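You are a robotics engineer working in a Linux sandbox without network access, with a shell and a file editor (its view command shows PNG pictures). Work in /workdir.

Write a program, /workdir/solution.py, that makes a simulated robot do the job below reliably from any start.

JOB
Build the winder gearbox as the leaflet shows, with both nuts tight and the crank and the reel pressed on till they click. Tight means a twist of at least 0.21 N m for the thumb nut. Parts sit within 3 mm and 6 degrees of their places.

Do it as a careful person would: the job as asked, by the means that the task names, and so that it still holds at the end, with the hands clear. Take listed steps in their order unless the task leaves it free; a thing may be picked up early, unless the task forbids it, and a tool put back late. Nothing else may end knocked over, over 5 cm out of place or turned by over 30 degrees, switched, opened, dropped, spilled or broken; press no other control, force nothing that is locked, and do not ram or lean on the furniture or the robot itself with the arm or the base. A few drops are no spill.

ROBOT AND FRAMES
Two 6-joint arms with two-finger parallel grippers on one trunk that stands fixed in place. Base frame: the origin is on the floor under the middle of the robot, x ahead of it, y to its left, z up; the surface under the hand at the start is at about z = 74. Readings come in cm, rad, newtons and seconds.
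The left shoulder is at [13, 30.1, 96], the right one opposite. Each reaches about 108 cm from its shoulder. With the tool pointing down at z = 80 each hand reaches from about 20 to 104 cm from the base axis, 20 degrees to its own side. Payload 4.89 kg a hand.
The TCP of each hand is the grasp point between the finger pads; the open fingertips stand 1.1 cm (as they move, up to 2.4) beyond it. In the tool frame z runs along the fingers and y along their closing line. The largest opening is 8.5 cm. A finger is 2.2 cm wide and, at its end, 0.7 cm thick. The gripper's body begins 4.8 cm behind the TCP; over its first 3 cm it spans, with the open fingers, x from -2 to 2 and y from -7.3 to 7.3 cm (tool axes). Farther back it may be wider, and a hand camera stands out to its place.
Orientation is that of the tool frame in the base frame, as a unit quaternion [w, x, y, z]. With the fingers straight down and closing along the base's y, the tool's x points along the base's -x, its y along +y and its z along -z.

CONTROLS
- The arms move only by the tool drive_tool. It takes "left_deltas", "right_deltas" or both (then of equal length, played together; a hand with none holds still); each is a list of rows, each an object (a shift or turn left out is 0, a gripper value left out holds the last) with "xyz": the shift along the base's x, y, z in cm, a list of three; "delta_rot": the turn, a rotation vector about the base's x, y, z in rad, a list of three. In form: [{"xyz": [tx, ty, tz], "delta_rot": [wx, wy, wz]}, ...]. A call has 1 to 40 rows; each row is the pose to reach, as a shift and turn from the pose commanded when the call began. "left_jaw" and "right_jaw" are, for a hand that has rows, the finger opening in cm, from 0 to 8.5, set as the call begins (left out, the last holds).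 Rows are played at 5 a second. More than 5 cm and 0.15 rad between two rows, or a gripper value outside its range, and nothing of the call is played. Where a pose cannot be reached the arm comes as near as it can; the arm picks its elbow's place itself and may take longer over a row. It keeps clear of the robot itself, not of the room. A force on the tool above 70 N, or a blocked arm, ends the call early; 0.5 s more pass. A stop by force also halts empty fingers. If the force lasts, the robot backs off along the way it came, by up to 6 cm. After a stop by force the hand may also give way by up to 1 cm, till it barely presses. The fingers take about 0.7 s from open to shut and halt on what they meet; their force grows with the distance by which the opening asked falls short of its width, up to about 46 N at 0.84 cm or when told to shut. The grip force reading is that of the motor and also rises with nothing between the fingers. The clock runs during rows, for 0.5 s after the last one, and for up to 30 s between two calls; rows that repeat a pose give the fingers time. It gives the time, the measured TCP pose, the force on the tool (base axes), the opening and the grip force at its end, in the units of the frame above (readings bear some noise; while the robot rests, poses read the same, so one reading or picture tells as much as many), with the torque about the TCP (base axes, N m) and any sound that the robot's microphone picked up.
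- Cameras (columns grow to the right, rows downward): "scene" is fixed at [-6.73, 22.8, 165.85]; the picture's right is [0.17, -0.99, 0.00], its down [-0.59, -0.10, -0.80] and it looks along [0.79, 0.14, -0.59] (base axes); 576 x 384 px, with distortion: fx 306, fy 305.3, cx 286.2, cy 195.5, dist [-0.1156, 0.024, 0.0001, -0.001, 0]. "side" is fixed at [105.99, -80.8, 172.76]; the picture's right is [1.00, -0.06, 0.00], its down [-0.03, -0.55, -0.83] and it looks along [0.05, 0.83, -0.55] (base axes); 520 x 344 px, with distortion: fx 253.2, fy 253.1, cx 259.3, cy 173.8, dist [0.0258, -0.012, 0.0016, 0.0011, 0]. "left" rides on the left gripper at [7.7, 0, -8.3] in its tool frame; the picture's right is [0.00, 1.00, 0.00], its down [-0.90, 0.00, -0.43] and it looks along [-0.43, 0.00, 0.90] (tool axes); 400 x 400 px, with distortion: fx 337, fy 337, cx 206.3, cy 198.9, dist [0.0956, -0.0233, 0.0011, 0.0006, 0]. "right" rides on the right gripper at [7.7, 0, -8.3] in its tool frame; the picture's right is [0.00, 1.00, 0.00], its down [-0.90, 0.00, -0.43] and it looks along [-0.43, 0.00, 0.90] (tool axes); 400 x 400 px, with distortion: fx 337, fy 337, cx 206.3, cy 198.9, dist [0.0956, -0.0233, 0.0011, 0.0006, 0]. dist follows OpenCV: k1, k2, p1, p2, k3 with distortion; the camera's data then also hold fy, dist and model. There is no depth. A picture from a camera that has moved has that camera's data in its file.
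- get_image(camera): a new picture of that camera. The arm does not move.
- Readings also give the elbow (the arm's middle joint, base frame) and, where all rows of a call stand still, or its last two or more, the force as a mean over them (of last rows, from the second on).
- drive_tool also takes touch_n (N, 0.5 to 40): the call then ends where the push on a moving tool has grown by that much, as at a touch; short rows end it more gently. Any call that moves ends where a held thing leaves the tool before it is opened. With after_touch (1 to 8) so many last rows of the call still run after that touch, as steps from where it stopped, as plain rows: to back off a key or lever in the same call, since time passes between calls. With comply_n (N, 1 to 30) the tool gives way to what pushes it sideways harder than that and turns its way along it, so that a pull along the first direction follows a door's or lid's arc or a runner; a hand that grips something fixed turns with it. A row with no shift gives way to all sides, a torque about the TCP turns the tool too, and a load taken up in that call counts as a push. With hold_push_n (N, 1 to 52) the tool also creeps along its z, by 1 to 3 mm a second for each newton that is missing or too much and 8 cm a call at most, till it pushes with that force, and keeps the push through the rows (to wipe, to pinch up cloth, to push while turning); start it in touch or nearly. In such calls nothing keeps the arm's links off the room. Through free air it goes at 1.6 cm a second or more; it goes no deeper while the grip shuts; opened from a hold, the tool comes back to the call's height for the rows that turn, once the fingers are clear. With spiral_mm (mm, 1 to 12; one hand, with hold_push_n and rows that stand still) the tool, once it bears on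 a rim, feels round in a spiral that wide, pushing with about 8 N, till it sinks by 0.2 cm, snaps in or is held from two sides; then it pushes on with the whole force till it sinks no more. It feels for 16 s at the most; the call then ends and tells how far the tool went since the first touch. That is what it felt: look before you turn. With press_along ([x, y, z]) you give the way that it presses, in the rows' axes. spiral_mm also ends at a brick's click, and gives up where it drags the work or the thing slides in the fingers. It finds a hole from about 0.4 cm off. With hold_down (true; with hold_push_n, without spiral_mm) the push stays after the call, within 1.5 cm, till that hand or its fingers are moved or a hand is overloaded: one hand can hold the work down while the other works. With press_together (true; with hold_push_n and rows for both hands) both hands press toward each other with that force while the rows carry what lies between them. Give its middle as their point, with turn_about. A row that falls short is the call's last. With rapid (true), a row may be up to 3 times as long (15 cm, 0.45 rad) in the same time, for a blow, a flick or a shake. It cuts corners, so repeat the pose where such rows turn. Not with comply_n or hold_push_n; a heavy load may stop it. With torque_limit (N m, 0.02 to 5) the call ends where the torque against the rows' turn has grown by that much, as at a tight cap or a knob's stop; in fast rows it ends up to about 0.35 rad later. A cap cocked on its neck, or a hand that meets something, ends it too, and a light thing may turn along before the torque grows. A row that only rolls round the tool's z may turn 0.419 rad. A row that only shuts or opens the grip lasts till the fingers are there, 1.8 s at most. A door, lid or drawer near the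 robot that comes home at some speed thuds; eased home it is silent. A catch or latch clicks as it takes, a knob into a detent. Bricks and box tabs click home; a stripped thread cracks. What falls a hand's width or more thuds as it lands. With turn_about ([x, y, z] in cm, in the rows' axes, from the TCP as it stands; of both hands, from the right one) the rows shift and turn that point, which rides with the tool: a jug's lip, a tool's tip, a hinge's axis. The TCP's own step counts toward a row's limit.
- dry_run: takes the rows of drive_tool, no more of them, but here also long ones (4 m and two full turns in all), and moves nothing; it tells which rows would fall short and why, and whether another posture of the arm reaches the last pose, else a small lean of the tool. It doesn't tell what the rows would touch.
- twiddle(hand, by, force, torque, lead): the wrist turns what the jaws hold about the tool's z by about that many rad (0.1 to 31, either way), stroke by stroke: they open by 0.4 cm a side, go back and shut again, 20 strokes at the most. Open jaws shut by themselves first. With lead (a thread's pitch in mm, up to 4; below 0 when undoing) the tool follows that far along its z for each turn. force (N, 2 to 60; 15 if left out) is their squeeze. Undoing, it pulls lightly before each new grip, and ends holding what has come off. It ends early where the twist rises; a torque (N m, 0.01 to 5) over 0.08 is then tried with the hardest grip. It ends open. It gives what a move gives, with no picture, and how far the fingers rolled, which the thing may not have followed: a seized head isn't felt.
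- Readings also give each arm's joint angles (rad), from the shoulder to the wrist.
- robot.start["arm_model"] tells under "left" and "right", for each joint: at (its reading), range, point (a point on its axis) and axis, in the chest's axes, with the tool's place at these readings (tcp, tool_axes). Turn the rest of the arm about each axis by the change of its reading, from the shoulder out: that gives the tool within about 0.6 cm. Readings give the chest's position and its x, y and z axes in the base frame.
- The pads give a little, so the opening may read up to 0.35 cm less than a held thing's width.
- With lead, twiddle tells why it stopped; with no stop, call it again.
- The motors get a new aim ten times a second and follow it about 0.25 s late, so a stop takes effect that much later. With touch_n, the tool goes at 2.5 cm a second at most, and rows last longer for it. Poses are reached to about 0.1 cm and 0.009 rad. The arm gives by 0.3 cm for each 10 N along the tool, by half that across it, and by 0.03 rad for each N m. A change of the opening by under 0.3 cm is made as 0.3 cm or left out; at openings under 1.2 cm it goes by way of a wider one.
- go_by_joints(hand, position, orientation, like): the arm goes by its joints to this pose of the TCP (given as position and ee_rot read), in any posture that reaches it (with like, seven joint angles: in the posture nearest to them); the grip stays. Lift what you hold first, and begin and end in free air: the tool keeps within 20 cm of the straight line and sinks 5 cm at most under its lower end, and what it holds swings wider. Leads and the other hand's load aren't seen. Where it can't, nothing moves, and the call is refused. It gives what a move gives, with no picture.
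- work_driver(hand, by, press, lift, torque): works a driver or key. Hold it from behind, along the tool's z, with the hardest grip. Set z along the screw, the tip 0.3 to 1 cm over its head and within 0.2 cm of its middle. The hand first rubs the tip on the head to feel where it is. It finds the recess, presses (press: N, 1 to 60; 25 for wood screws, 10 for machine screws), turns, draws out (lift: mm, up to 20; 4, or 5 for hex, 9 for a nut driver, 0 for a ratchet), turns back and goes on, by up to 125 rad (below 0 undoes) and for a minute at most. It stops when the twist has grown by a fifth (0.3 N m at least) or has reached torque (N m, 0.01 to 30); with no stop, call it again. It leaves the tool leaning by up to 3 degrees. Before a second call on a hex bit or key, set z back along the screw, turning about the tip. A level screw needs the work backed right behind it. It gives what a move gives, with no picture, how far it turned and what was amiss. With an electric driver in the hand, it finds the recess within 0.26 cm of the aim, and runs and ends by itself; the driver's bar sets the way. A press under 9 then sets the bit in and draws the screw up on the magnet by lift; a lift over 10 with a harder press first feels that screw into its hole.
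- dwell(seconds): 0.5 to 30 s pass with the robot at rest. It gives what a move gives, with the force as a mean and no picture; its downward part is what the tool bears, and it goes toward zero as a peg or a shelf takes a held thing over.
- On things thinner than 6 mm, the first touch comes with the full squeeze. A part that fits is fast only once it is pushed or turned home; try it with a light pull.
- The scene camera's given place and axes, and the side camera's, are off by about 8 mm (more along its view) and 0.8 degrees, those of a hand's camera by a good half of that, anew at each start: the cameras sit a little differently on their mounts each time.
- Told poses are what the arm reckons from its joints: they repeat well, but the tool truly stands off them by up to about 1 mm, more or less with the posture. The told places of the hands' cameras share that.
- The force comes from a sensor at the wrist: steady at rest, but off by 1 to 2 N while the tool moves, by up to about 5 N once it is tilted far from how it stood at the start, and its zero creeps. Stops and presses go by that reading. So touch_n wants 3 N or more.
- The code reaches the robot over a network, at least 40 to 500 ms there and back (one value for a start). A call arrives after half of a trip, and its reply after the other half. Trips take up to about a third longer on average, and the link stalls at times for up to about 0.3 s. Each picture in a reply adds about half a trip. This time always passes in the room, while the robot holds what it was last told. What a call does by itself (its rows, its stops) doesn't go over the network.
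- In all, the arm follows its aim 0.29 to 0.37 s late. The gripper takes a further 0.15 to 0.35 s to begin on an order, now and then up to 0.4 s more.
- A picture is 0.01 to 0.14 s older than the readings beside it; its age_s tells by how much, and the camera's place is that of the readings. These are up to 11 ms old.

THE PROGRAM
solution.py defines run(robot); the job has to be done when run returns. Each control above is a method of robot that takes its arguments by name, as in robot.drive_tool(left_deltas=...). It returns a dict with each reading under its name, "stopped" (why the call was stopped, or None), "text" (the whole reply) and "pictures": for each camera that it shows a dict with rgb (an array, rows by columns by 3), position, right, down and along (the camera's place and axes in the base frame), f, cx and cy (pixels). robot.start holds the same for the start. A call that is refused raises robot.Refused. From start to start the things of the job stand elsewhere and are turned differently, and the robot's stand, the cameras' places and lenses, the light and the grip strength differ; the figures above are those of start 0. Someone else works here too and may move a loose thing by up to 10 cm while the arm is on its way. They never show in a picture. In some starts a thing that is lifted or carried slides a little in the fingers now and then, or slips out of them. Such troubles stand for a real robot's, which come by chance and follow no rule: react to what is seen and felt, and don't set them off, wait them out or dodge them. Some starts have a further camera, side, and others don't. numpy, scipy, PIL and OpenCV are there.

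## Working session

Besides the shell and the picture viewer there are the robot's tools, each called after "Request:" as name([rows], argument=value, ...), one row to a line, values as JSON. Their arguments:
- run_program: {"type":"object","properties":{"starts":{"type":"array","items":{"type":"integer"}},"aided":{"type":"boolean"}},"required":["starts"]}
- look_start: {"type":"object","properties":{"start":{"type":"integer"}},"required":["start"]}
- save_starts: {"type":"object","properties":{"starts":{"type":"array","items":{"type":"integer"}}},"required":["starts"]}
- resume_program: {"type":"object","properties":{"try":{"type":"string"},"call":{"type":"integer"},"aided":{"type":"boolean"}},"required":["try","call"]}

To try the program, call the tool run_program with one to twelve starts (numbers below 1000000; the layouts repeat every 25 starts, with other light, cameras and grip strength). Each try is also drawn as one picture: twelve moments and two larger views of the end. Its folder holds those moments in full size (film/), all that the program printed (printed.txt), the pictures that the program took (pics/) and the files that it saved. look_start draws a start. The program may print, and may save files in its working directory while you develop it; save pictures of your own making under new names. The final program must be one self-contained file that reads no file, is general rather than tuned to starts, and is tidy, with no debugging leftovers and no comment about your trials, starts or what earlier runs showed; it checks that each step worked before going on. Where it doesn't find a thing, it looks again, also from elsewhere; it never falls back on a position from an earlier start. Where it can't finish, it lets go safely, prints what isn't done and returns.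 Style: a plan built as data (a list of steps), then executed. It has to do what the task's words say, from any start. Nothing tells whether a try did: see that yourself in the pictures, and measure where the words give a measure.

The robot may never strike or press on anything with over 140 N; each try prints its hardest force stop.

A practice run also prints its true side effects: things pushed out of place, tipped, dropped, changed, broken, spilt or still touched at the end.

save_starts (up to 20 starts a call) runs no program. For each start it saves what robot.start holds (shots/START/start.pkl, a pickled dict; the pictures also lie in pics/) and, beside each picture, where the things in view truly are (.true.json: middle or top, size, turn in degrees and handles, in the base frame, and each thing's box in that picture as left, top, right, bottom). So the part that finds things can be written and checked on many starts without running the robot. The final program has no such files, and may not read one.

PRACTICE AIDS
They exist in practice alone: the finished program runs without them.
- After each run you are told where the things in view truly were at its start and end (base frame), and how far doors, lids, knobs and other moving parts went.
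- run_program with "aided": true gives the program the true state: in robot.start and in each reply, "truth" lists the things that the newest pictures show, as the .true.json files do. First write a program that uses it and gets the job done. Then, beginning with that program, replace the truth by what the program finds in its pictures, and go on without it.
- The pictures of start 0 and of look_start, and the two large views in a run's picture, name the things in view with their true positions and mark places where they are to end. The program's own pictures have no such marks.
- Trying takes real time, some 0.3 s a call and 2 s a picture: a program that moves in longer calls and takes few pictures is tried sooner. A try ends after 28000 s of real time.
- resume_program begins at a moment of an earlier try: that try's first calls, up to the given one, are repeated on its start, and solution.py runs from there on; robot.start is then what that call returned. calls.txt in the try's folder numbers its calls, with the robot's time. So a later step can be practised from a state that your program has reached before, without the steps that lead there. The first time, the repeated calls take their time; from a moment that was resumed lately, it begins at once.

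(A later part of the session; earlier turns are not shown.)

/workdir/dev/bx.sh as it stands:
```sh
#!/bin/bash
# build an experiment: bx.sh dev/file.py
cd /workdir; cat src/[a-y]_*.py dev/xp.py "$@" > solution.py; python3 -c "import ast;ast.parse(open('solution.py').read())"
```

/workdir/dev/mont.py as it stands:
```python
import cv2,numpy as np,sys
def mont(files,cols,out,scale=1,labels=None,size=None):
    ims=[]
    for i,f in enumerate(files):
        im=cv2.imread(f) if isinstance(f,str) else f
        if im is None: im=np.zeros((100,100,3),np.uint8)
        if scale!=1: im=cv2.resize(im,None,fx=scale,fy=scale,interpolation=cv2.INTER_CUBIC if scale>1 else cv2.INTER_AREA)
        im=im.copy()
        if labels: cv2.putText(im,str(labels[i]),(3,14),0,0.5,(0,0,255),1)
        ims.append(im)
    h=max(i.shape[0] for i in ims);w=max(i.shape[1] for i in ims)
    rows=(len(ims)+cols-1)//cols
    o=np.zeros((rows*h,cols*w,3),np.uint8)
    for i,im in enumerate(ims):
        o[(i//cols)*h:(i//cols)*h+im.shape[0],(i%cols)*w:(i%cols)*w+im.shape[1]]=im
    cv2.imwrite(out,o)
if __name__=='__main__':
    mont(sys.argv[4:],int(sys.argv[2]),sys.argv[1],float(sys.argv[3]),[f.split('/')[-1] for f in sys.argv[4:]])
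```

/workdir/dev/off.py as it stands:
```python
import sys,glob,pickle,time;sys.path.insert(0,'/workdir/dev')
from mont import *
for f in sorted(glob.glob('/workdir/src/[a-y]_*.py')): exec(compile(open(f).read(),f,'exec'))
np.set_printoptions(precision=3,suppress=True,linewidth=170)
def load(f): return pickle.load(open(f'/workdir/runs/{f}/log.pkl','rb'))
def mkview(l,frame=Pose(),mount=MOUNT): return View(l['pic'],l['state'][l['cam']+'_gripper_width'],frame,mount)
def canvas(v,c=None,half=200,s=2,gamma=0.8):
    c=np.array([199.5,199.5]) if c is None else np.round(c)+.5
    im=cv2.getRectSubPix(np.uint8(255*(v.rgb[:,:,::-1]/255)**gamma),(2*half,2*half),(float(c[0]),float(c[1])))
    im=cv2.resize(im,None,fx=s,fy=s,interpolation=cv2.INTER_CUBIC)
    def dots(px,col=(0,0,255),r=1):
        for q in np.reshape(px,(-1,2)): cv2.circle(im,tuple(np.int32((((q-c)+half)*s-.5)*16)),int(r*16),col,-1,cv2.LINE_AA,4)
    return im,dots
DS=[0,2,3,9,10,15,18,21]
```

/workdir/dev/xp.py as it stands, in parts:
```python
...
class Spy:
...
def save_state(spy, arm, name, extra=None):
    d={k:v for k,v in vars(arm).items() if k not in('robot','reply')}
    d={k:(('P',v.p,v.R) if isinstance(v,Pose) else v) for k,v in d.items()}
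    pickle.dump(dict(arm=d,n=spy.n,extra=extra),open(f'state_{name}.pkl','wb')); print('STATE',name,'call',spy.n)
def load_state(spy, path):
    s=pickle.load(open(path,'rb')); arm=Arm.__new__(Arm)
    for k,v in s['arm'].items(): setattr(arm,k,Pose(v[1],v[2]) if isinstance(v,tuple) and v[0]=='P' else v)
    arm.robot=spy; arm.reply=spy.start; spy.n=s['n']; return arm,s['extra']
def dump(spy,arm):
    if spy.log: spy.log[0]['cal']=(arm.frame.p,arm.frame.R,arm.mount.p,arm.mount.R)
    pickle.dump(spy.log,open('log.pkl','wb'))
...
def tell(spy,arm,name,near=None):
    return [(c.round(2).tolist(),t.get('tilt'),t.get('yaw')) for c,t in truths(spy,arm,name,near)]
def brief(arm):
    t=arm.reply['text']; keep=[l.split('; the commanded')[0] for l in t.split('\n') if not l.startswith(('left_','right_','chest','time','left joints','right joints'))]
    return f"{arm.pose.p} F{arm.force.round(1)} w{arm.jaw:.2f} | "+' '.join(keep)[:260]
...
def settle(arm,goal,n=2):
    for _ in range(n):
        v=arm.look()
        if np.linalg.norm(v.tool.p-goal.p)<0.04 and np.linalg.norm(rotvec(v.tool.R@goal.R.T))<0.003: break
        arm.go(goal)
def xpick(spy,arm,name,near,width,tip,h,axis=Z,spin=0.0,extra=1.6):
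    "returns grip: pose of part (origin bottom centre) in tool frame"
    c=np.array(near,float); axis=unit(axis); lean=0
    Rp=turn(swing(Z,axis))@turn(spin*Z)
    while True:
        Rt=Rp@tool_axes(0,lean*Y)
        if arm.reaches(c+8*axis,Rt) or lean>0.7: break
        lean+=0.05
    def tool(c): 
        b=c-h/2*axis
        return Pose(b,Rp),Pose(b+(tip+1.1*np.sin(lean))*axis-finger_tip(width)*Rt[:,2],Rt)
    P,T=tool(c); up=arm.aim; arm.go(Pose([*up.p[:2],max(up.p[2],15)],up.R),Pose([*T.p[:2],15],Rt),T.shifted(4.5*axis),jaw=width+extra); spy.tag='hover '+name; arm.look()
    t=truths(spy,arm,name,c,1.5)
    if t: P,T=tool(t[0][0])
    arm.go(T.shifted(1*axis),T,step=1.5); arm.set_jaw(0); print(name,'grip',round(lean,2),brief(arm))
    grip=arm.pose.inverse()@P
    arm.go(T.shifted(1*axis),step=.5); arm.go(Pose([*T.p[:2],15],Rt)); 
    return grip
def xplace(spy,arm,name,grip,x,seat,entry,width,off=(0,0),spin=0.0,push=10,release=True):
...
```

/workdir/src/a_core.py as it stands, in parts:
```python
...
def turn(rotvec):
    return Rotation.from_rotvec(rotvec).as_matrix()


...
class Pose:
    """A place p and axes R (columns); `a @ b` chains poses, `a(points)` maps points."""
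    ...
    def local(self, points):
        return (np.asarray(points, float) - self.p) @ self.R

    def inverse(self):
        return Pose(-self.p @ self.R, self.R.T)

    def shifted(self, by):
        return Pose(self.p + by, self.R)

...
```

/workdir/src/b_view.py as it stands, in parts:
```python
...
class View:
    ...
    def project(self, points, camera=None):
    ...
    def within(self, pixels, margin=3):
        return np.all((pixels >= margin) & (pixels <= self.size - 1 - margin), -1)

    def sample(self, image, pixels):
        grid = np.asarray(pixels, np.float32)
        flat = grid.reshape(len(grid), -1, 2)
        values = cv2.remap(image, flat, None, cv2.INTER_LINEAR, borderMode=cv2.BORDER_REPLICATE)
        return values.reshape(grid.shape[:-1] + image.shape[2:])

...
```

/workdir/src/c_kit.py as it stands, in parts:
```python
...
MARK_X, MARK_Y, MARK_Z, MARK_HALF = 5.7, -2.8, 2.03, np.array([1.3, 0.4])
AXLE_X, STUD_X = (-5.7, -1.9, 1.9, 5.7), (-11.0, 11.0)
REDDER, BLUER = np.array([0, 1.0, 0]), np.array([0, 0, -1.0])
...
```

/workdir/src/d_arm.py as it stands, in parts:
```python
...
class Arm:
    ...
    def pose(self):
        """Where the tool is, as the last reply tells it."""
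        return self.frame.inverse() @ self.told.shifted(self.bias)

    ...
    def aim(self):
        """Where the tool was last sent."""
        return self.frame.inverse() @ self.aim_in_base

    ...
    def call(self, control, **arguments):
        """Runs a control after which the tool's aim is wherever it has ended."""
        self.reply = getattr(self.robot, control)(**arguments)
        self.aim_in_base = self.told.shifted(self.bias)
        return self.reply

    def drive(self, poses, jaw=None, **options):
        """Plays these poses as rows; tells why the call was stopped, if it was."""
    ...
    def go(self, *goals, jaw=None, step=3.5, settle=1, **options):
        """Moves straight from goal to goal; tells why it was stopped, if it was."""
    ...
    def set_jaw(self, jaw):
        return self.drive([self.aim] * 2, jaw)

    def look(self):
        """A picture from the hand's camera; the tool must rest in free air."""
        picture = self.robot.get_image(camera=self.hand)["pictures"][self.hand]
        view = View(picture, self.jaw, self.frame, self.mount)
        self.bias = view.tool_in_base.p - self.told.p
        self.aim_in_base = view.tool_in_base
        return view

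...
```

View /workdir/dev/a.png

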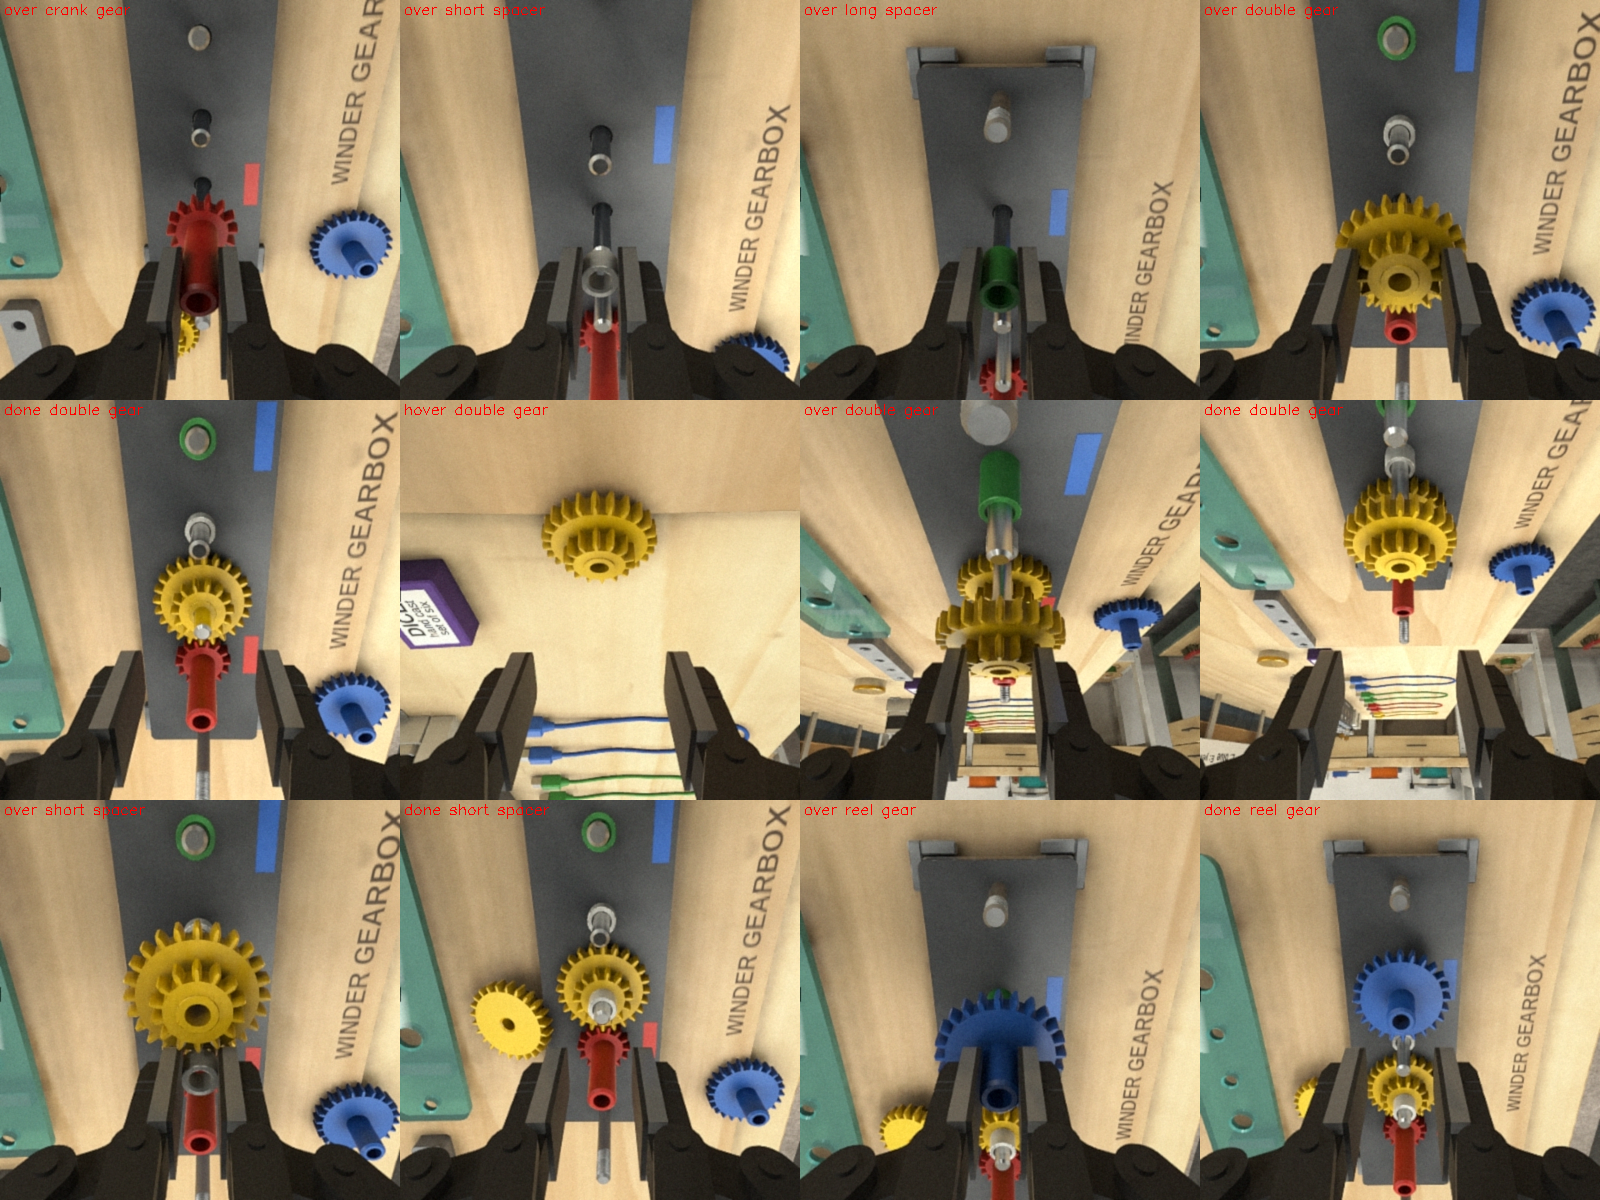

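```bash
cd /workdir; head -3 runs/009_start0/calls.txt; tail -2 runs/009_start0/calls.txt
cat >> dev/xp.py <<'E'
def xrest(spy,arm,name,grip,spot,width,spin=0.0):
    at=lambda z: Pose([*spot,z],turn(spin*Z))@grip.inverse()
    arm.go(at(10),at(0.8)); arm.go(at(-.4),step=.2,touch_n=4); print(' rest',(arm.pose@grip).p)
    arm.set_jaw(width+1.5); arm.go(arm.aim.shifted(6*Z)); spy.tag='rest '+name; arm.look(); t=tell(spy,arm,name,spot); print(' rested',t); return t[0][0]
E
cat > dev/m3.py <<'E'
def run(robot):
    spy=Spy(robot); arm,_=load_state(spy,'/workdir/runs/009_start0/state_spacers.pkl'); spy.n=140; arm.look()
    try:
        g=xpick(spy,arm,'double gear',[-35.4,3.8,.7],3.15,1.15,2,axis=[-.28,0,.96]); c=xrest(spy,arm,'double gear',g,[-19,2],3.15)
        g=xpick(spy,arm,'double gear',c,3.15,1.15,2); xplace(spy,arm,'double gear',g,1.9,3,5.8,3.15)
        g=xpick(spy,arm,'short spacer',[31.9,7.4,.5],1.4,.2,1); xplace(spy,arm,'short spacer',g,-1.9,4,5.8,1.4)
        g=xpick(spy,arm,'reel gear',[-11,-9.8,1.55],1.45,1.3,3.1); xplace(spy,arm,'reel gear',g,5.7,4,5.8,1.45)
        g=xpick(spy,arm,'metal pillar',[23,6.3,1.55],1.8,1.2,3.1); xplace(spy,arm,'metal pillar',g,-11,2,7.2,1.8)
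        g=xpick(spy,arm,'metal pillar',[35.2,9.3,.55],1.8,1.4,3.1); xplace(spy,arm,'metal pillar',g,11,2,7.2,1.8)
        save_state(spy,arm,'pillars')
        g=xpick(spy,arm,'acrylic cover',[0,12,1.5],5.2,-.5,.6); xplace(spy,arm,'acrylic cover',g,0,5.1,7.2,5.2)
        save_state(spy,arm,'cover')
    finally: dump(spy,arm)
E
dev/bx.sh dev/m3.py
```

```text
1 3.4 s drive_tool
2 6.4 s drive_tool
3 6.5 s get_image
194 385.1 s drive_tool
195 385.2 s get_image
```

Request:
resume_program(try="009_start0", call=140, aided=true)

```text
start 0: the program crashed; ended at 258 s after 12 calls; force stops 0; side effects: none; picture: runs/010_start0/film.png
truly, at the start (base frame, cm): crank gear middle [81.2, 56.6, 77.5], turned 162.0 degrees; short spacer middle [57.5, 10.5, 75.5], turned -35.0 degrees; long spacer middle [64.8, 16.8, 76.0], turned 104.0 degrees; double gear middle [87.9, 47.6, 76.0], turned -70.0 degrees; double gear middle [100.2, 58.7, 75.7], turned -79.0 degrees; reel gear middle [73.3, 51.1, 76.5], turned -157.0 degrees; short spacer middle [55.2, 8.6, 75.5], turned -20.0 degrees; metal pillar middle [60.7, 15.7, 76.5], turned -59.0 degrees; metal pillar middle [54.2, 4.9, 75.5], turned 18.0 degrees; acrylic cover middle [81.0, 27.9, 76.5], turned -135.0 degrees; thumb nut middle [52.9, 32.2, 75.2], turned 38.0 degrees; thumb nut middle [54.5, 20.6, 75.7], turned 120.0 degrees; crank middle [45.3, 22.0, 75.9], turned 105.0 degrees; take-up reel middle [89.2, 25.8, 75.8], turned 49.0 degrees; address label middle [52.5, -3.7, 81.5], turned -135.0 degrees; label feeder middle [55.9, -7.1, 77.7], turned -135.0 degrees
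truly, at the end (base frame, cm): crank gear middle [76.5, 40.4, 79.5], turned 163.0 degrees; double gear middle [73.8, 37.8, 78.0], turned -70.0 degrees; double gear middle [100.7, 61.5, 75.0], turned -95.0 degrees; reel gear middle [73.3, 51.0, 76.5], turned -157.0 degrees; metal pillar middle [60.7, 15.7, 76.5], turned -59.0 degrees; metal pillar middle [54.2, 4.9, 75.5], turned 18.0 degrees; acrylic cover middle [81.0, 27.9, 76.5], turned -135.0 degrees; thumb nut middle [54.5, 20.6, 75.7], turned 120.0 degrees; crank middle [45.3, 22.0, 75.9], turned 105.0 degrees; take-up reel middle [89.2, 25.8, 75.8], turned 50.0 degrees; gearbox base middle [72.5, 36.4, 78.6], turned -135.0 degrees; gearbox kit board middle [75.3, 33.6, 75.1], turned -135.0 degrees; dice pack middle [110.3, 55.2, 74.9], turned -131.0 degrees; badge tin middle [116.0, 49.5, 74.8], turned -145.0 degrees; gearbox leaflet middle [106.3, 15.1, 87.3], turned -131.0 degrees; address label middle [52.5, -3.7, 81.5], turned -135.0 degrees
double gear grip 0.65 [-34.76   3.92   3.84] F[-0.3 -2.1  3.5] w2.53 | 
 rest [-19.     2.02  -0.34]
 rested []
Traceback (most recent call last):
  File "solution.py", line 594, in run
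    g=xpick(spy,arm,'double gear',[-35.4,3.8,.7],3.15,1.15,2,axis=[-.28,0,.96]); c=xrest(spy,arm,'double gear',g,[-19,2],3.15)
                                                                                   ~~~~~^^^^^^^^^^^^^^^^^^^^^^^^^^^^^^^^^^^^^^
  File "solution.py", line 590, in xrest
    arm.set_jaw(width+1.5); arm.go(arm.aim.shifted(6*Z)); spy.tag='rest '+name; arm.look(); t=tell(spy,arm,name,spot); print(' rested',t); return t[0][0]
                                                                                                                                                  ~^^^
IndexError: list index out of range
```

```bash
cd /workdir; sed -i 's/def xpick(spy,arm,name,near,width,tip,h,axis=Z,spin=0.0,extra=1.6):/def xpick(spy,arm,name,near,width,tip,h,axis=Z,spin=0.0,extra=1.6,u=0):/; s/Pose(b+(tip+1.1\*np.sin(lean))\*axis-/Pose(b+u*Rp[:,0]+(tip+1.1*np.sin(lean))*axis-/' dev/xp.py
sed -i 's/\[-35.4,3.8,.7\],3.15,1.15,2,axis=\[-.28,0,.96\]); c=xrest(spy,arm,.double gear.,g,\[-19,2\],3.15)/[-35.4,3.8,.7],5.1,-.35,2,axis=[-.28,0,.96],u=-.6); c=xrest(spy,arm,"double gear",g,[-19,2],5.1)/' dev/m3.py; dev/bx.sh dev/m3.py
```

```text
(no output)
```

Request:
resume_program(try="009_start0", call=140, aided=true)

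```text
start 0: the program ran to its end; ended at 414 s after 97 calls; force stops 0; side effects: none; picture: runs/011_start0/film.png
truly, at the start (base frame, cm): crank gear middle [81.2, 56.6, 77.5], turned 162.0 degrees; short spacer middle [57.5, 10.5, 75.5], turned -35.0 degrees; long spacer middle [64.8, 16.8, 76.0], turned 104.0 degrees; double gear middle [87.9, 47.6, 76.0], turned -70.0 degrees; double gear middle [100.2, 58.7, 75.7], turned -79.0 degrees; reel gear middle [73.3, 51.1, 76.5], turned -157.0 degrees; short spacer middle [55.2, 8.6, 75.5], turned -20.0 degrees; metal pillar middle [60.7, 15.7, 76.5], turned -59.0 degrees; metal pillar middle [54.2, 4.9, 75.5], turned 18.0 degrees; acrylic cover middle [81.0, 27.9, 76.5], turned -135.0 degrees; thumb nut middle [52.9, 32.2, 75.2], turned 38.0 degrees; thumb nut middle [54.5, 20.6, 75.7], turned 120.0 degrees; crank middle [45.3, 22.0, 75.9], turned 105.0 degrees; take-up reel middle [89.2, 25.8, 75.8], turned 49.0 degrees; address label middle [52.5, -3.7, 81.5], turned -135.0 degrees; label feeder middle [55.9, -7.1, 77.7], turned -135.0 degrees
truly, at the end (base frame, cm): steel axle middle [68.5, 32.4, 78.3], turned -133.0 degrees; steel axle middle [71.2, 35.0, 78.3], turned -135.0 degrees; steel axle middle [73.8, 37.7, 78.3], turned -135.0 degrees; crank gear middle [76.5, 40.4, 79.5], turned 163.0 degrees; double gear middle [73.8, 37.8, 78.0], turned -71.0 degrees; double gear middle [71.2, 35.0, 79.0], turned -80.0 degrees; reel gear middle [68.5, 32.4, 80.5], turned -154.0 degrees; metal pillar middle [80.4, 44.3, 78.5], turned -58.0 degrees; acrylic cover middle [72.5, 36.4, 80.4], turned -135.0 degrees; thumb nut middle [54.5, 20.6, 75.7], turned 120.0 degrees;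 crank middle [45.2, 22.0, 75.9], turned 106.0 degrees; gearbox base middle [72.5, 36.4, 78.6], turned -135.0 degrees; gearbox kit board middle [75.3, 33.6, 75.1], turned -135.0 degrees; gearbox leaflet middle [106.3, 15.1, 87.3], turned -131.0 degrees; address label middle [52.5, -3.7, 81.5], turned -135.0 degrees; label feeder middle [55.9, -7.1, 77.7], turned -135.0 degrees
double gear grip 0.65 [-34.97   3.99   1.95] F[ 0.1 -1.3  0.4] w5.17 | 
 rest [-19.01   2.08   0.27]
 rested [([-19.16, 2.14, 1.05], 0, -81.0)]
double gear grip 0 [-19.17   2.16   3.62] F[-0.4 -0.4  0.3] w3.12 | 
 over [([1.91, 0.13, 7.25], 0, -81.0)]
 down 0.05 [1.88 0.06 6.63] F[-0.9  0.1  1.1] w3.12 | stopped in row 20 (left han
 done [([1.91, 0.13, 4.05], 0, -81.0)]
short spacer grip 0 [31.91  7.44  2.66] F[-0.5 -0.4  0.1] w1.41 | 
 over [([-1.91, -0.0, 6.85], 0, -19.0)]
 down -0.03 [-1.87 -0.06  6.59] F[-0.6 -0.3  1.2] w1.41 | stopped in row 15 (left 
 done [([-1.91, -0.0, 4.55], 0, -19.0)]
reel gear grip 0 [-10.92  -9.66   3.73] F[-0.1 -0.2 -0.1] w1.41 | 
 over [([5.66, 0.06, 7.95], 0, -157.0)]
 down 0.01 [5.67 0.05 7.75] F[-0.5 -0.2  0.6] w1.41 | stopped in row 15 (left han
 done [([5.66, 0.06, 5.55], 0, -156.0)]
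metal pillar grip 0 [22.96  6.34  3.65] F[-0.1 -0.6  0.4] w1.77 | 
 over [([-11.03, 0.08, 9.35], 0, -59.0)]
 down 4.98 [-11.13   0.05  10.63] F[-1.8 -0.1 -1. ] w1.77 | stopped in row 7 (lef
 spiral -0.03 [-11.29   0.09   5.62] F[ 0.1 -0.8  0.5] w1.77 | the left tool went since the first touch: [0.08, 0.05, -0.01] stopped in row 3 (left hand): it sank and bears again, or is held from two sides
 done [([-11.17, 0.08, 3.55], 0, -58.0)]
metal pillar grip 0 [35.15  9.34  2.86] F[-0.4  0.1  0.3] w1.81 | 
 over [([10.82, -0.02, 9.45], 1, 18.0)]
 down 5.11 [10.86 -0.01 10.98] F[-0.2 -0.1  1. ] w1.81 | stopped in row 6 (left h
 spiral -0.09 [11.2  -0.01  5.78] F[ 0.1 -0.2  2. ] w1.81 | the left tool went since the first touch: [-0.22, -0.23, -5.21] stopped in row 3 (left hand): it sank and bears again, or is held from two sides
 done [([11.18, 0.05, 3.55], 0, 17.0)]
STATE pillars call 222
acrylic cover grip 0 [ 0.03 12.08  2.81] F[-0.4  0.3  0.1] w5.21 | 
 over [([0.0, 0.07, 8.05], 0, -135.0)]
 down 0.28 [-0.    0.05  6.94] F[-0.4 -0.6 -1.2] w5.21 | stopped in row 14 (left 
 spiral 0.04 [0.09 0.03 6.7 ] F[-0.2 -0.4  0.6] w5.21 | the left tool went since the first touch: [-0.1, -0.07, 0.0] stopped in row 3 (left hand): it sank and bears again, or is held from two sides
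 done [([0.0, 0.07, 5.45], 0, -135.0)]
STATE cover call 237
```

```bash
cd /workdir; sed -i 's/(-11.0, 11.0)/(-11.2, 11.2)/' src/c_kit.py
cat > dev/m4.py <<'E'
def xnut(spy,arm,g,x):
    at=lambda z: Pose([x,0,z])@g.inverse()
    arm.go(at(10),at(7.8)); spy.tag='over nut'; settle(arm,at(7.8)); z=lambda: (arm.pose@g).p[2]
    arm.go(at(6),step=.15,touch_n=4); print(' down',round(z(),2),brief(arm)[:60])
    arm.drive([arm.aim]*3,hold_push_n=6,spiral_mm=2) if x>0 else None; print(' sp',round(z(),2),brief(arm))
    for k in range(4):
        t0=arm.reply['time']; arm.call('twiddle',hand=arm.hand,by=12.5,force=15,torque=0.3,lead=1.25)
        print(' tw',round(z(),2),round(arm.reply['time']-t0),brief(arm)); spy.tag='twiddle'; arm.look(); print('   ',tell(spy,arm,'thumb nut',[x,0]))
        if k==0: print(arm.reply['text'][-500:],[k for k in arm.reply if not k.startswith(('left_','right_'))])
        if arm.reply['stopped']: break
    arm.go(arm.aim.shifted(6*Z),jaw=4.5); arm.look()
def run(robot):
    spy=Spy(robot); arm,_=load_state(spy,'/workdir/runs/011_start0/state_cover.pkl'); arm.look()
    try:
        g=xpick(spy,arm,'thumb nut',[23.9,-1.6,.75],2.8,.55,1.5); xnut(spy,arm,g,-11.2)
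        save_state(spy,arm,'nut1')
    finally: dump(spy,arm)
E
dev/bx.sh dev/m4.py
```

```text
(no output)
```

Request:
resume_program(try="011_start0", call=237, aided=true)

```text
start 0: the program ran to its end; ended at 611 s after 23 calls; force stops 0; side effects: none; picture: runs/012_start0/film.png
truly, at the start (base frame, cm): crank gear middle [81.2, 56.6, 77.5], turned 162.0 degrees; short spacer middle [57.5, 10.5, 75.5], turned -35.0 degrees; long spacer middle [64.8, 16.8, 76.0], turned 104.0 degrees; double gear middle [87.9, 47.6, 76.0], turned -70.0 degrees; double gear middle [100.2, 58.7, 75.7], turned -79.0 degrees; reel gear middle [73.3, 51.1, 76.5], turned -157.0 degrees; short spacer middle [55.2, 8.6, 75.5], turned -20.0 degrees; metal pillar middle [60.7, 15.7, 76.5], turned -59.0 degrees; metal pillar middle [54.2, 4.9, 75.5], turned 18.0 degrees; acrylic cover middle [81.0, 27.9, 76.5], turned -135.0 degrees; thumb nut middle [52.9, 32.2, 75.2], turned 38.0 degrees; thumb nut middle [54.5, 20.6, 75.7], turned 120.0 degrees; crank middle [45.3, 22.0, 75.9], turned 105.0 degrees; take-up reel middle [89.2, 25.8, 75.8], turned 49.0 degrees; address label middle [52.5, -3.7, 81.5], turned -135.0 degrees; label feeder middle [55.9, -7.1, 77.7], turned -135.0 degrees
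truly, at the end (base frame, cm): steel axle middle [73.8, 37.8, 78.3], turned -135.0 degrees; steel axle middle [76.5, 40.5, 78.3], turned -135.0 degrees; crank gear middle [76.5, 40.5, 79.5], turned 164.0 degrees; double gear middle [73.8, 37.8, 78.0], turned -71.0 degrees; double gear middle [71.2, 35.1, 79.0], turned -80.0 degrees; metal pillar middle [80.4, 44.4, 78.5], turned -58.0 degrees; acrylic cover middle [72.5, 36.4, 80.4], turned -135.0 degrees; thumb nut middle [80.4, 44.4, 81.4], turned 113.0 degrees; crank middle [45.2, 22.0, 75.9], turned 106.0 degrees; take-up reel middle [89.2, 25.7, 75.8], turned 50.0 degrees; gearbox base middle [72.5, 36.4, 78.6], turned -135.0 degrees; gearbox kit board middle [75.3, 33.6, 75.1], turned -135.0 degrees; dice pack middle [110.3, 55.2, 74.9], turned -131.0 degrees; gearbox leaflet middle [106.3, 15.1, 87.3], turned -131.0 degrees; address label middle [52.5, -3.7, 81.5], turned -135.0 degrees; label feeder middle [55.9, -7.1, 77.7], turned -135.0 degrees
thumb nut grip 0 [23.93 -1.48  2.9 ] F[-0.4 -0.3  0.8] w2.75 | 
 down 6.43 [-11.2    0.02   9.34] F[-0.4  0.1  0.7] w2.75 | stopped in 
 sp 6.43 [-11.2    0.02   9.34] F[-0.4  0.1  0.7] w2.75 | stopped in row 11 (left hand): the force on the tool changed by as much as was asked
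 tw 6.27 44 [-11.3    0.02   9.18] F[-0.1 -0.2  0. ] w4.16 | fingers rolled: 12.497 strokes: 5
    [([-11.24, 0.01, 6.95], 0, 126.0)]
w: [34.41, 47.4, 127.2]
right_position: [39.98, -34.98, 104.99]
right_ee_rot: [0.0, 0.0, 1.0, 0.0]
right_contact_force: [1.0, 0.9, -1.0]
right_mean force: [0.99, 1.0, -0.93]
right_torque: [-0.16, 0.15, -0.01]
right_gripper_width: 8.51
right_gripper_force: 0.1
right_joint angles: [-0.192, -0.405, 0.0, 2.126, 1.721, 1.571, -0.194]
right_elbow: [-10.3, -38.08, 135.08]
chest position: [0.01, -0.0, 96.0]
chest axes: [[1.0, 0.0, 0.0], [0.0, 1.0, 0.0], [0.0, 0.0, 1.0]]
fingers rolled: 12.497
strokes: 5 ['stopped', 'text', 'time', 'chest position', 'chest axes', 'fingers rolled', 'strokes', 'truth', 'pictures']
 tw 6.04 53 [-11.23  -0.05   8.95] F[-0.4  0.2  0.3] w4.16 | fingers rolled: 12.497 strokes: 5
    [([-11.24, 0.01, 6.75], 0, 130.0)]
 tw 5.88 54 [-11.16  -0.04   8.79] F[-0.7 -0.1  0. ] w4.12 | fingers rolled: 12.497 strokes: 5
    [([-11.24, 0.01, 6.45], 0, 136.0)]
 tw 5.87 23 [-11.17  -0.06   8.78] F[-0.5 -0.2 -0.2] w4.12 | fingers rolled: 0.297 strokes: 2 stopped: the twist at the wrist rose to the torque asked for
    [([-11.24, 0.01, 6.45], 0, 113.0)]
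STATE nut1 call 260
```

```bash
cd /workdir
cat >> dev/off.py <<'E'
CAL={k:(Pose(*v[:2]),Pose(*v[2:])) for k,v in pickle.load(open('/workdir/dev/cal.pkl','rb')).items()}
def closes(name):
    "yields (start, truth thing, centre in kit frame, [views])"
    for st in DS:
        L=load(f'007_start{st}'); f,m=CAL[st]; C=[l for l in L if l['name']=='close' and l['part']['name']==name]
        for a,b in zip(C[::2],C[1::2]): yield st,a['part'],f.local(a['part']['centre']),[mkview(a,f,m),mkview(b,f,m)]
E
python3 - <<'E'
exec(open('/workdir/dev/off.py').read())
ims=[];lab=[]
for st,t,c,V in closes('crank'):
    for v in V:
        im,d=canvas(v,v.project(c),64,3); ims.append(im); lab.append(f"{st} T{t['tilt']} z{c[2]:.1f}")
mont(ims,4,'dev/a.png',1,lab)
E
```

```text
(no output)
```

View /workdir/dev/a.png

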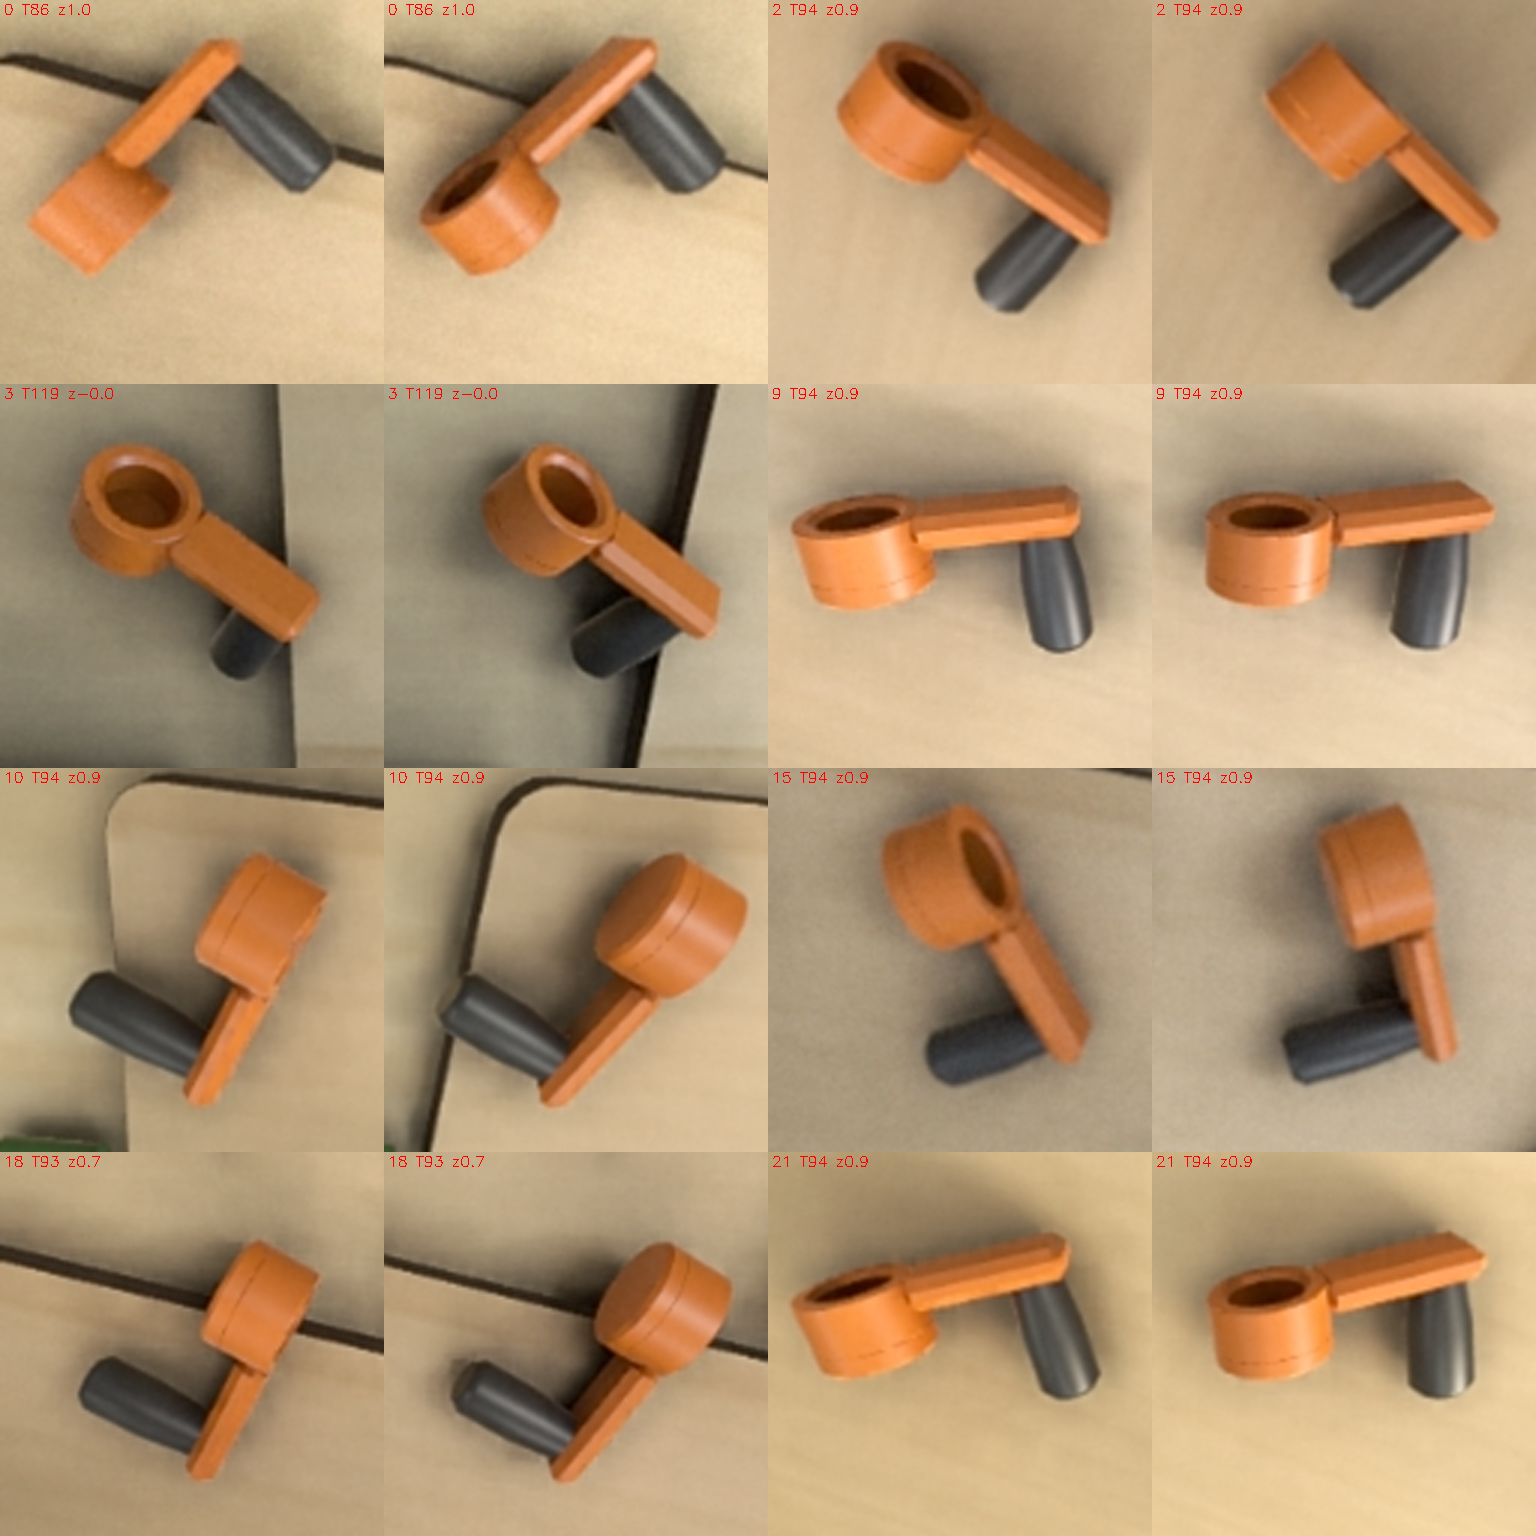

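```bash
cd /workdir; python3 - <<'E'
exec(open('/workdir/dev/off.py').read())
ims=[];lab=[]
for name in ('metal pillar','short spacer','thumb nut'):
  for st,t,c,V in closes(name):
    if name=='short spacer' and t['tilt']<5 and st not in(0,3,15): continue
    if name=='thumb nut' and t['tilt']<5 and st not in(0,3): continue
    for v in V:
        im,d=canvas(v,v.project(c),40,2.5,1); ims.append(im); lab.append(f"{st} T{t['tilt']} z{c[2]:.1f}")
mont(ims,8,'dev/a.png',1,lab); print(len(ims))
E
```

```text
66
```

View /workdir/dev/a.png

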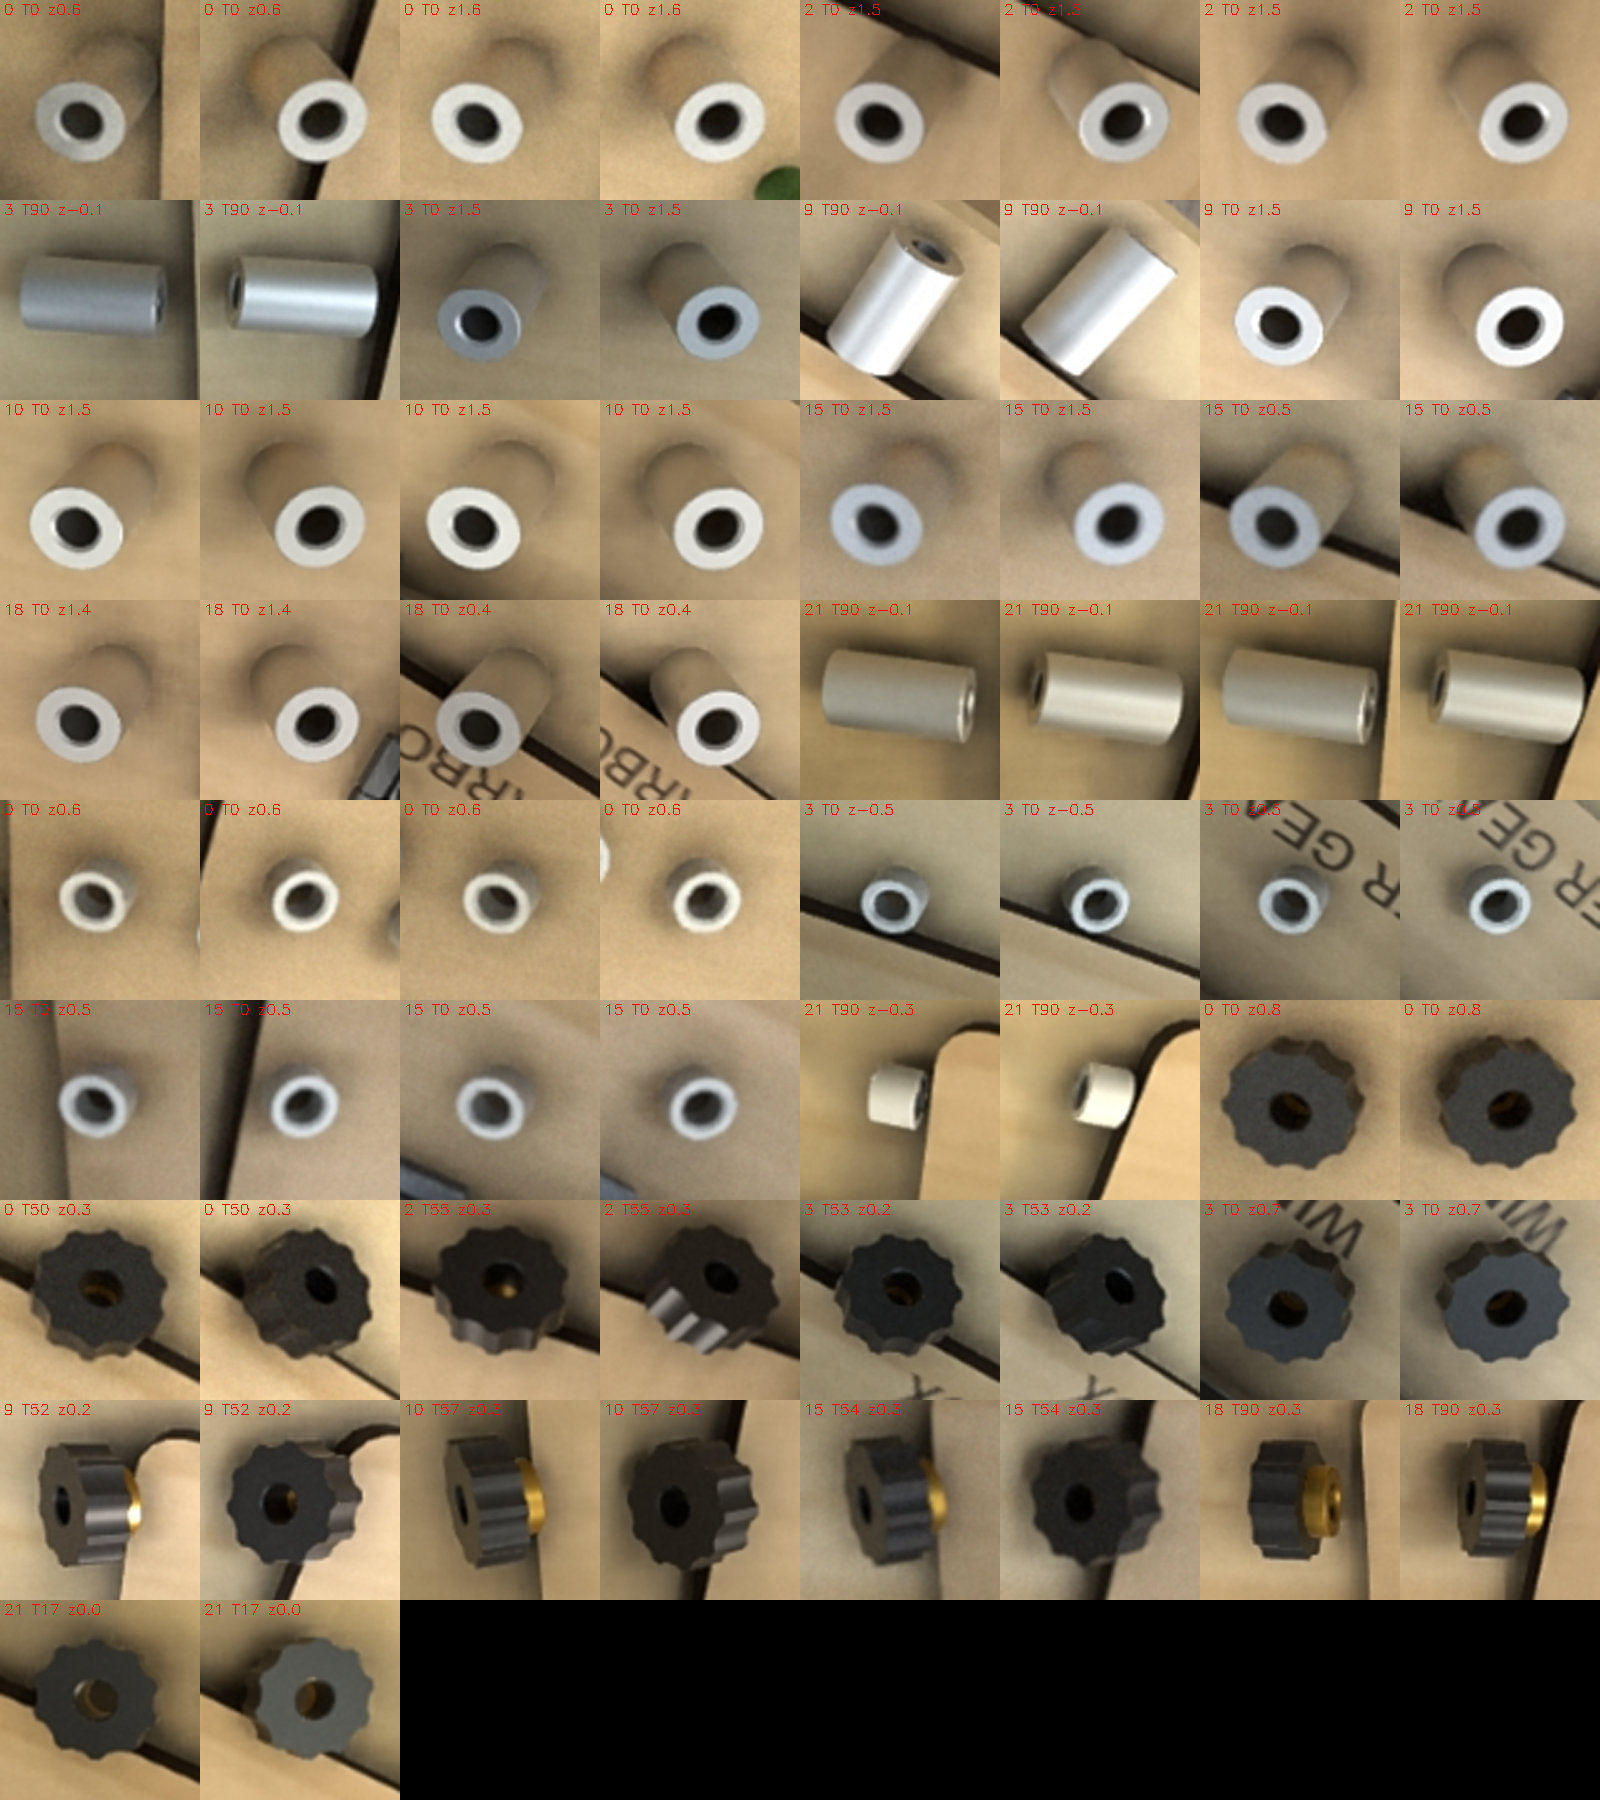

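```bash
cd /workdir; cat > dev/t_col.py <<'E'
exec(open('/workdir/dev/off.py').read())
def logs(v):
    r,g,b=np.moveaxis(np.log(cv2.GaussianBlur(v.rgb,(0,0),0.7)+6),-1,0); return np.dstack([(r+g+b)/3,r-g,g-b])
def relative(v,wood):
    L=logs(v); ref=np.zeros_like(L)+np.r_[np.percentile(L[...,0],70),wood].astype(np.float32)
    for tol,sig in (((.9,.1,.2),40),((.6,.08,.13),14)):
        w=np.float32(np.all(abs(L-ref)<tol,-1)); sm=lambda a:cv2.resize(cv2.GaussianBlur(cv2.resize(a,None,fx=.25,fy=.25,interpolation=cv2.INTER_AREA),(0,0),sig/4),(400,400))
        ref=(sm(L*w[...,None])+.01*ref)/(sm(w)[...,None]+.01)
    return L-ref,ref
WOOD={}
for st in DS:
    L=load(f'007_start{st}');f,m=CAL[st];s=[]
    for l in L[:4]:
        v=mkview(l,f,m); P=np.array([[x,y,0] for x in np.arange(-12,12.1,1) for y in (6,7,8,-5.5)]); px=v.project(P); ok=v.within(px)&(px[:,1]<250); s.append(v.sample(logs(v),px[ok])[:,0])
    s=np.concatenate(s); WOOD[st]=np.median(s,0)[1:]; print(st,np.median(s,0))
if __name__=='__main__':
  for name,pts in (('crank gear',[(0,0,3)]),('double gear',[(1.9,0,1),(-1.9,0,1),(0,1.9,1)]),('reel gear',[(1.7,0,1),(-1.7,0,1),(0,1.7,1)]),('long spacer',[(.57,0,2),(-.57,0,2)]),('short spacer',[(.57,0,1),(-.57,0,1)]),('metal pillar',[(.68,0,3.1),(-.68,0,3.1)]),('thumb nut',[(.9,0,1.5),(-.9,0,1.5)]),('take-up reel',[(0,0,2.2)]),('crank',None)):
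    o=[]
    for st,t,c,V in closes(name):
        for v in V:
            rel,ref=relative(v,WOOD[st])
            if pts is None: o+=list(rel[(rel[...,1]>.25)][::40]);continue
            if t['tilt']>5 and name!='take-up reel': 
                if name in('metal pillar','short spacer'): o+=list(v.sample(rel,v.project(c[None]))[:,0])
                continue
            o+=list(v.sample(rel,v.project(c+np.array(pts)-[0,0,t['size'][2]/2]))[:,0])
    o=np.array(o);print(f'{name:14}',len(o),*[np.percentile(o[:,k],[2,50,98]).round(2) for k in range(3)])
  ims=[]
  for st,i in ((3,10),(3,11),(21,10),(21,11),(15,5),(9,8)):
    L=load(f'007_start{st}');v=mkview(L[i],*CAL[st]);rel,ref=relative(v,WOOD[st])
    ims+=[np.uint8(v.rgb[...,::-1]),np.uint8(np.clip(np.dstack([-rel[...,2]*400,rel[...,0]*100,rel[...,1]*400])+128,0,255))]
  mont(ims,4,'dev/a.png')
E
python3 dev/t_col.py
```

```text
Traceback (most recent call last):
  File "/workdir/dev/t_col.py", line 15, in <module>
    s=np.concatenate(s); WOOD[st]=np.median(s,0)[1:]; print(st,np.median(s,0))
                                  ~~~~~~~~~~~~~~^^^^
IndexError: invalid index to scalar variable.
```

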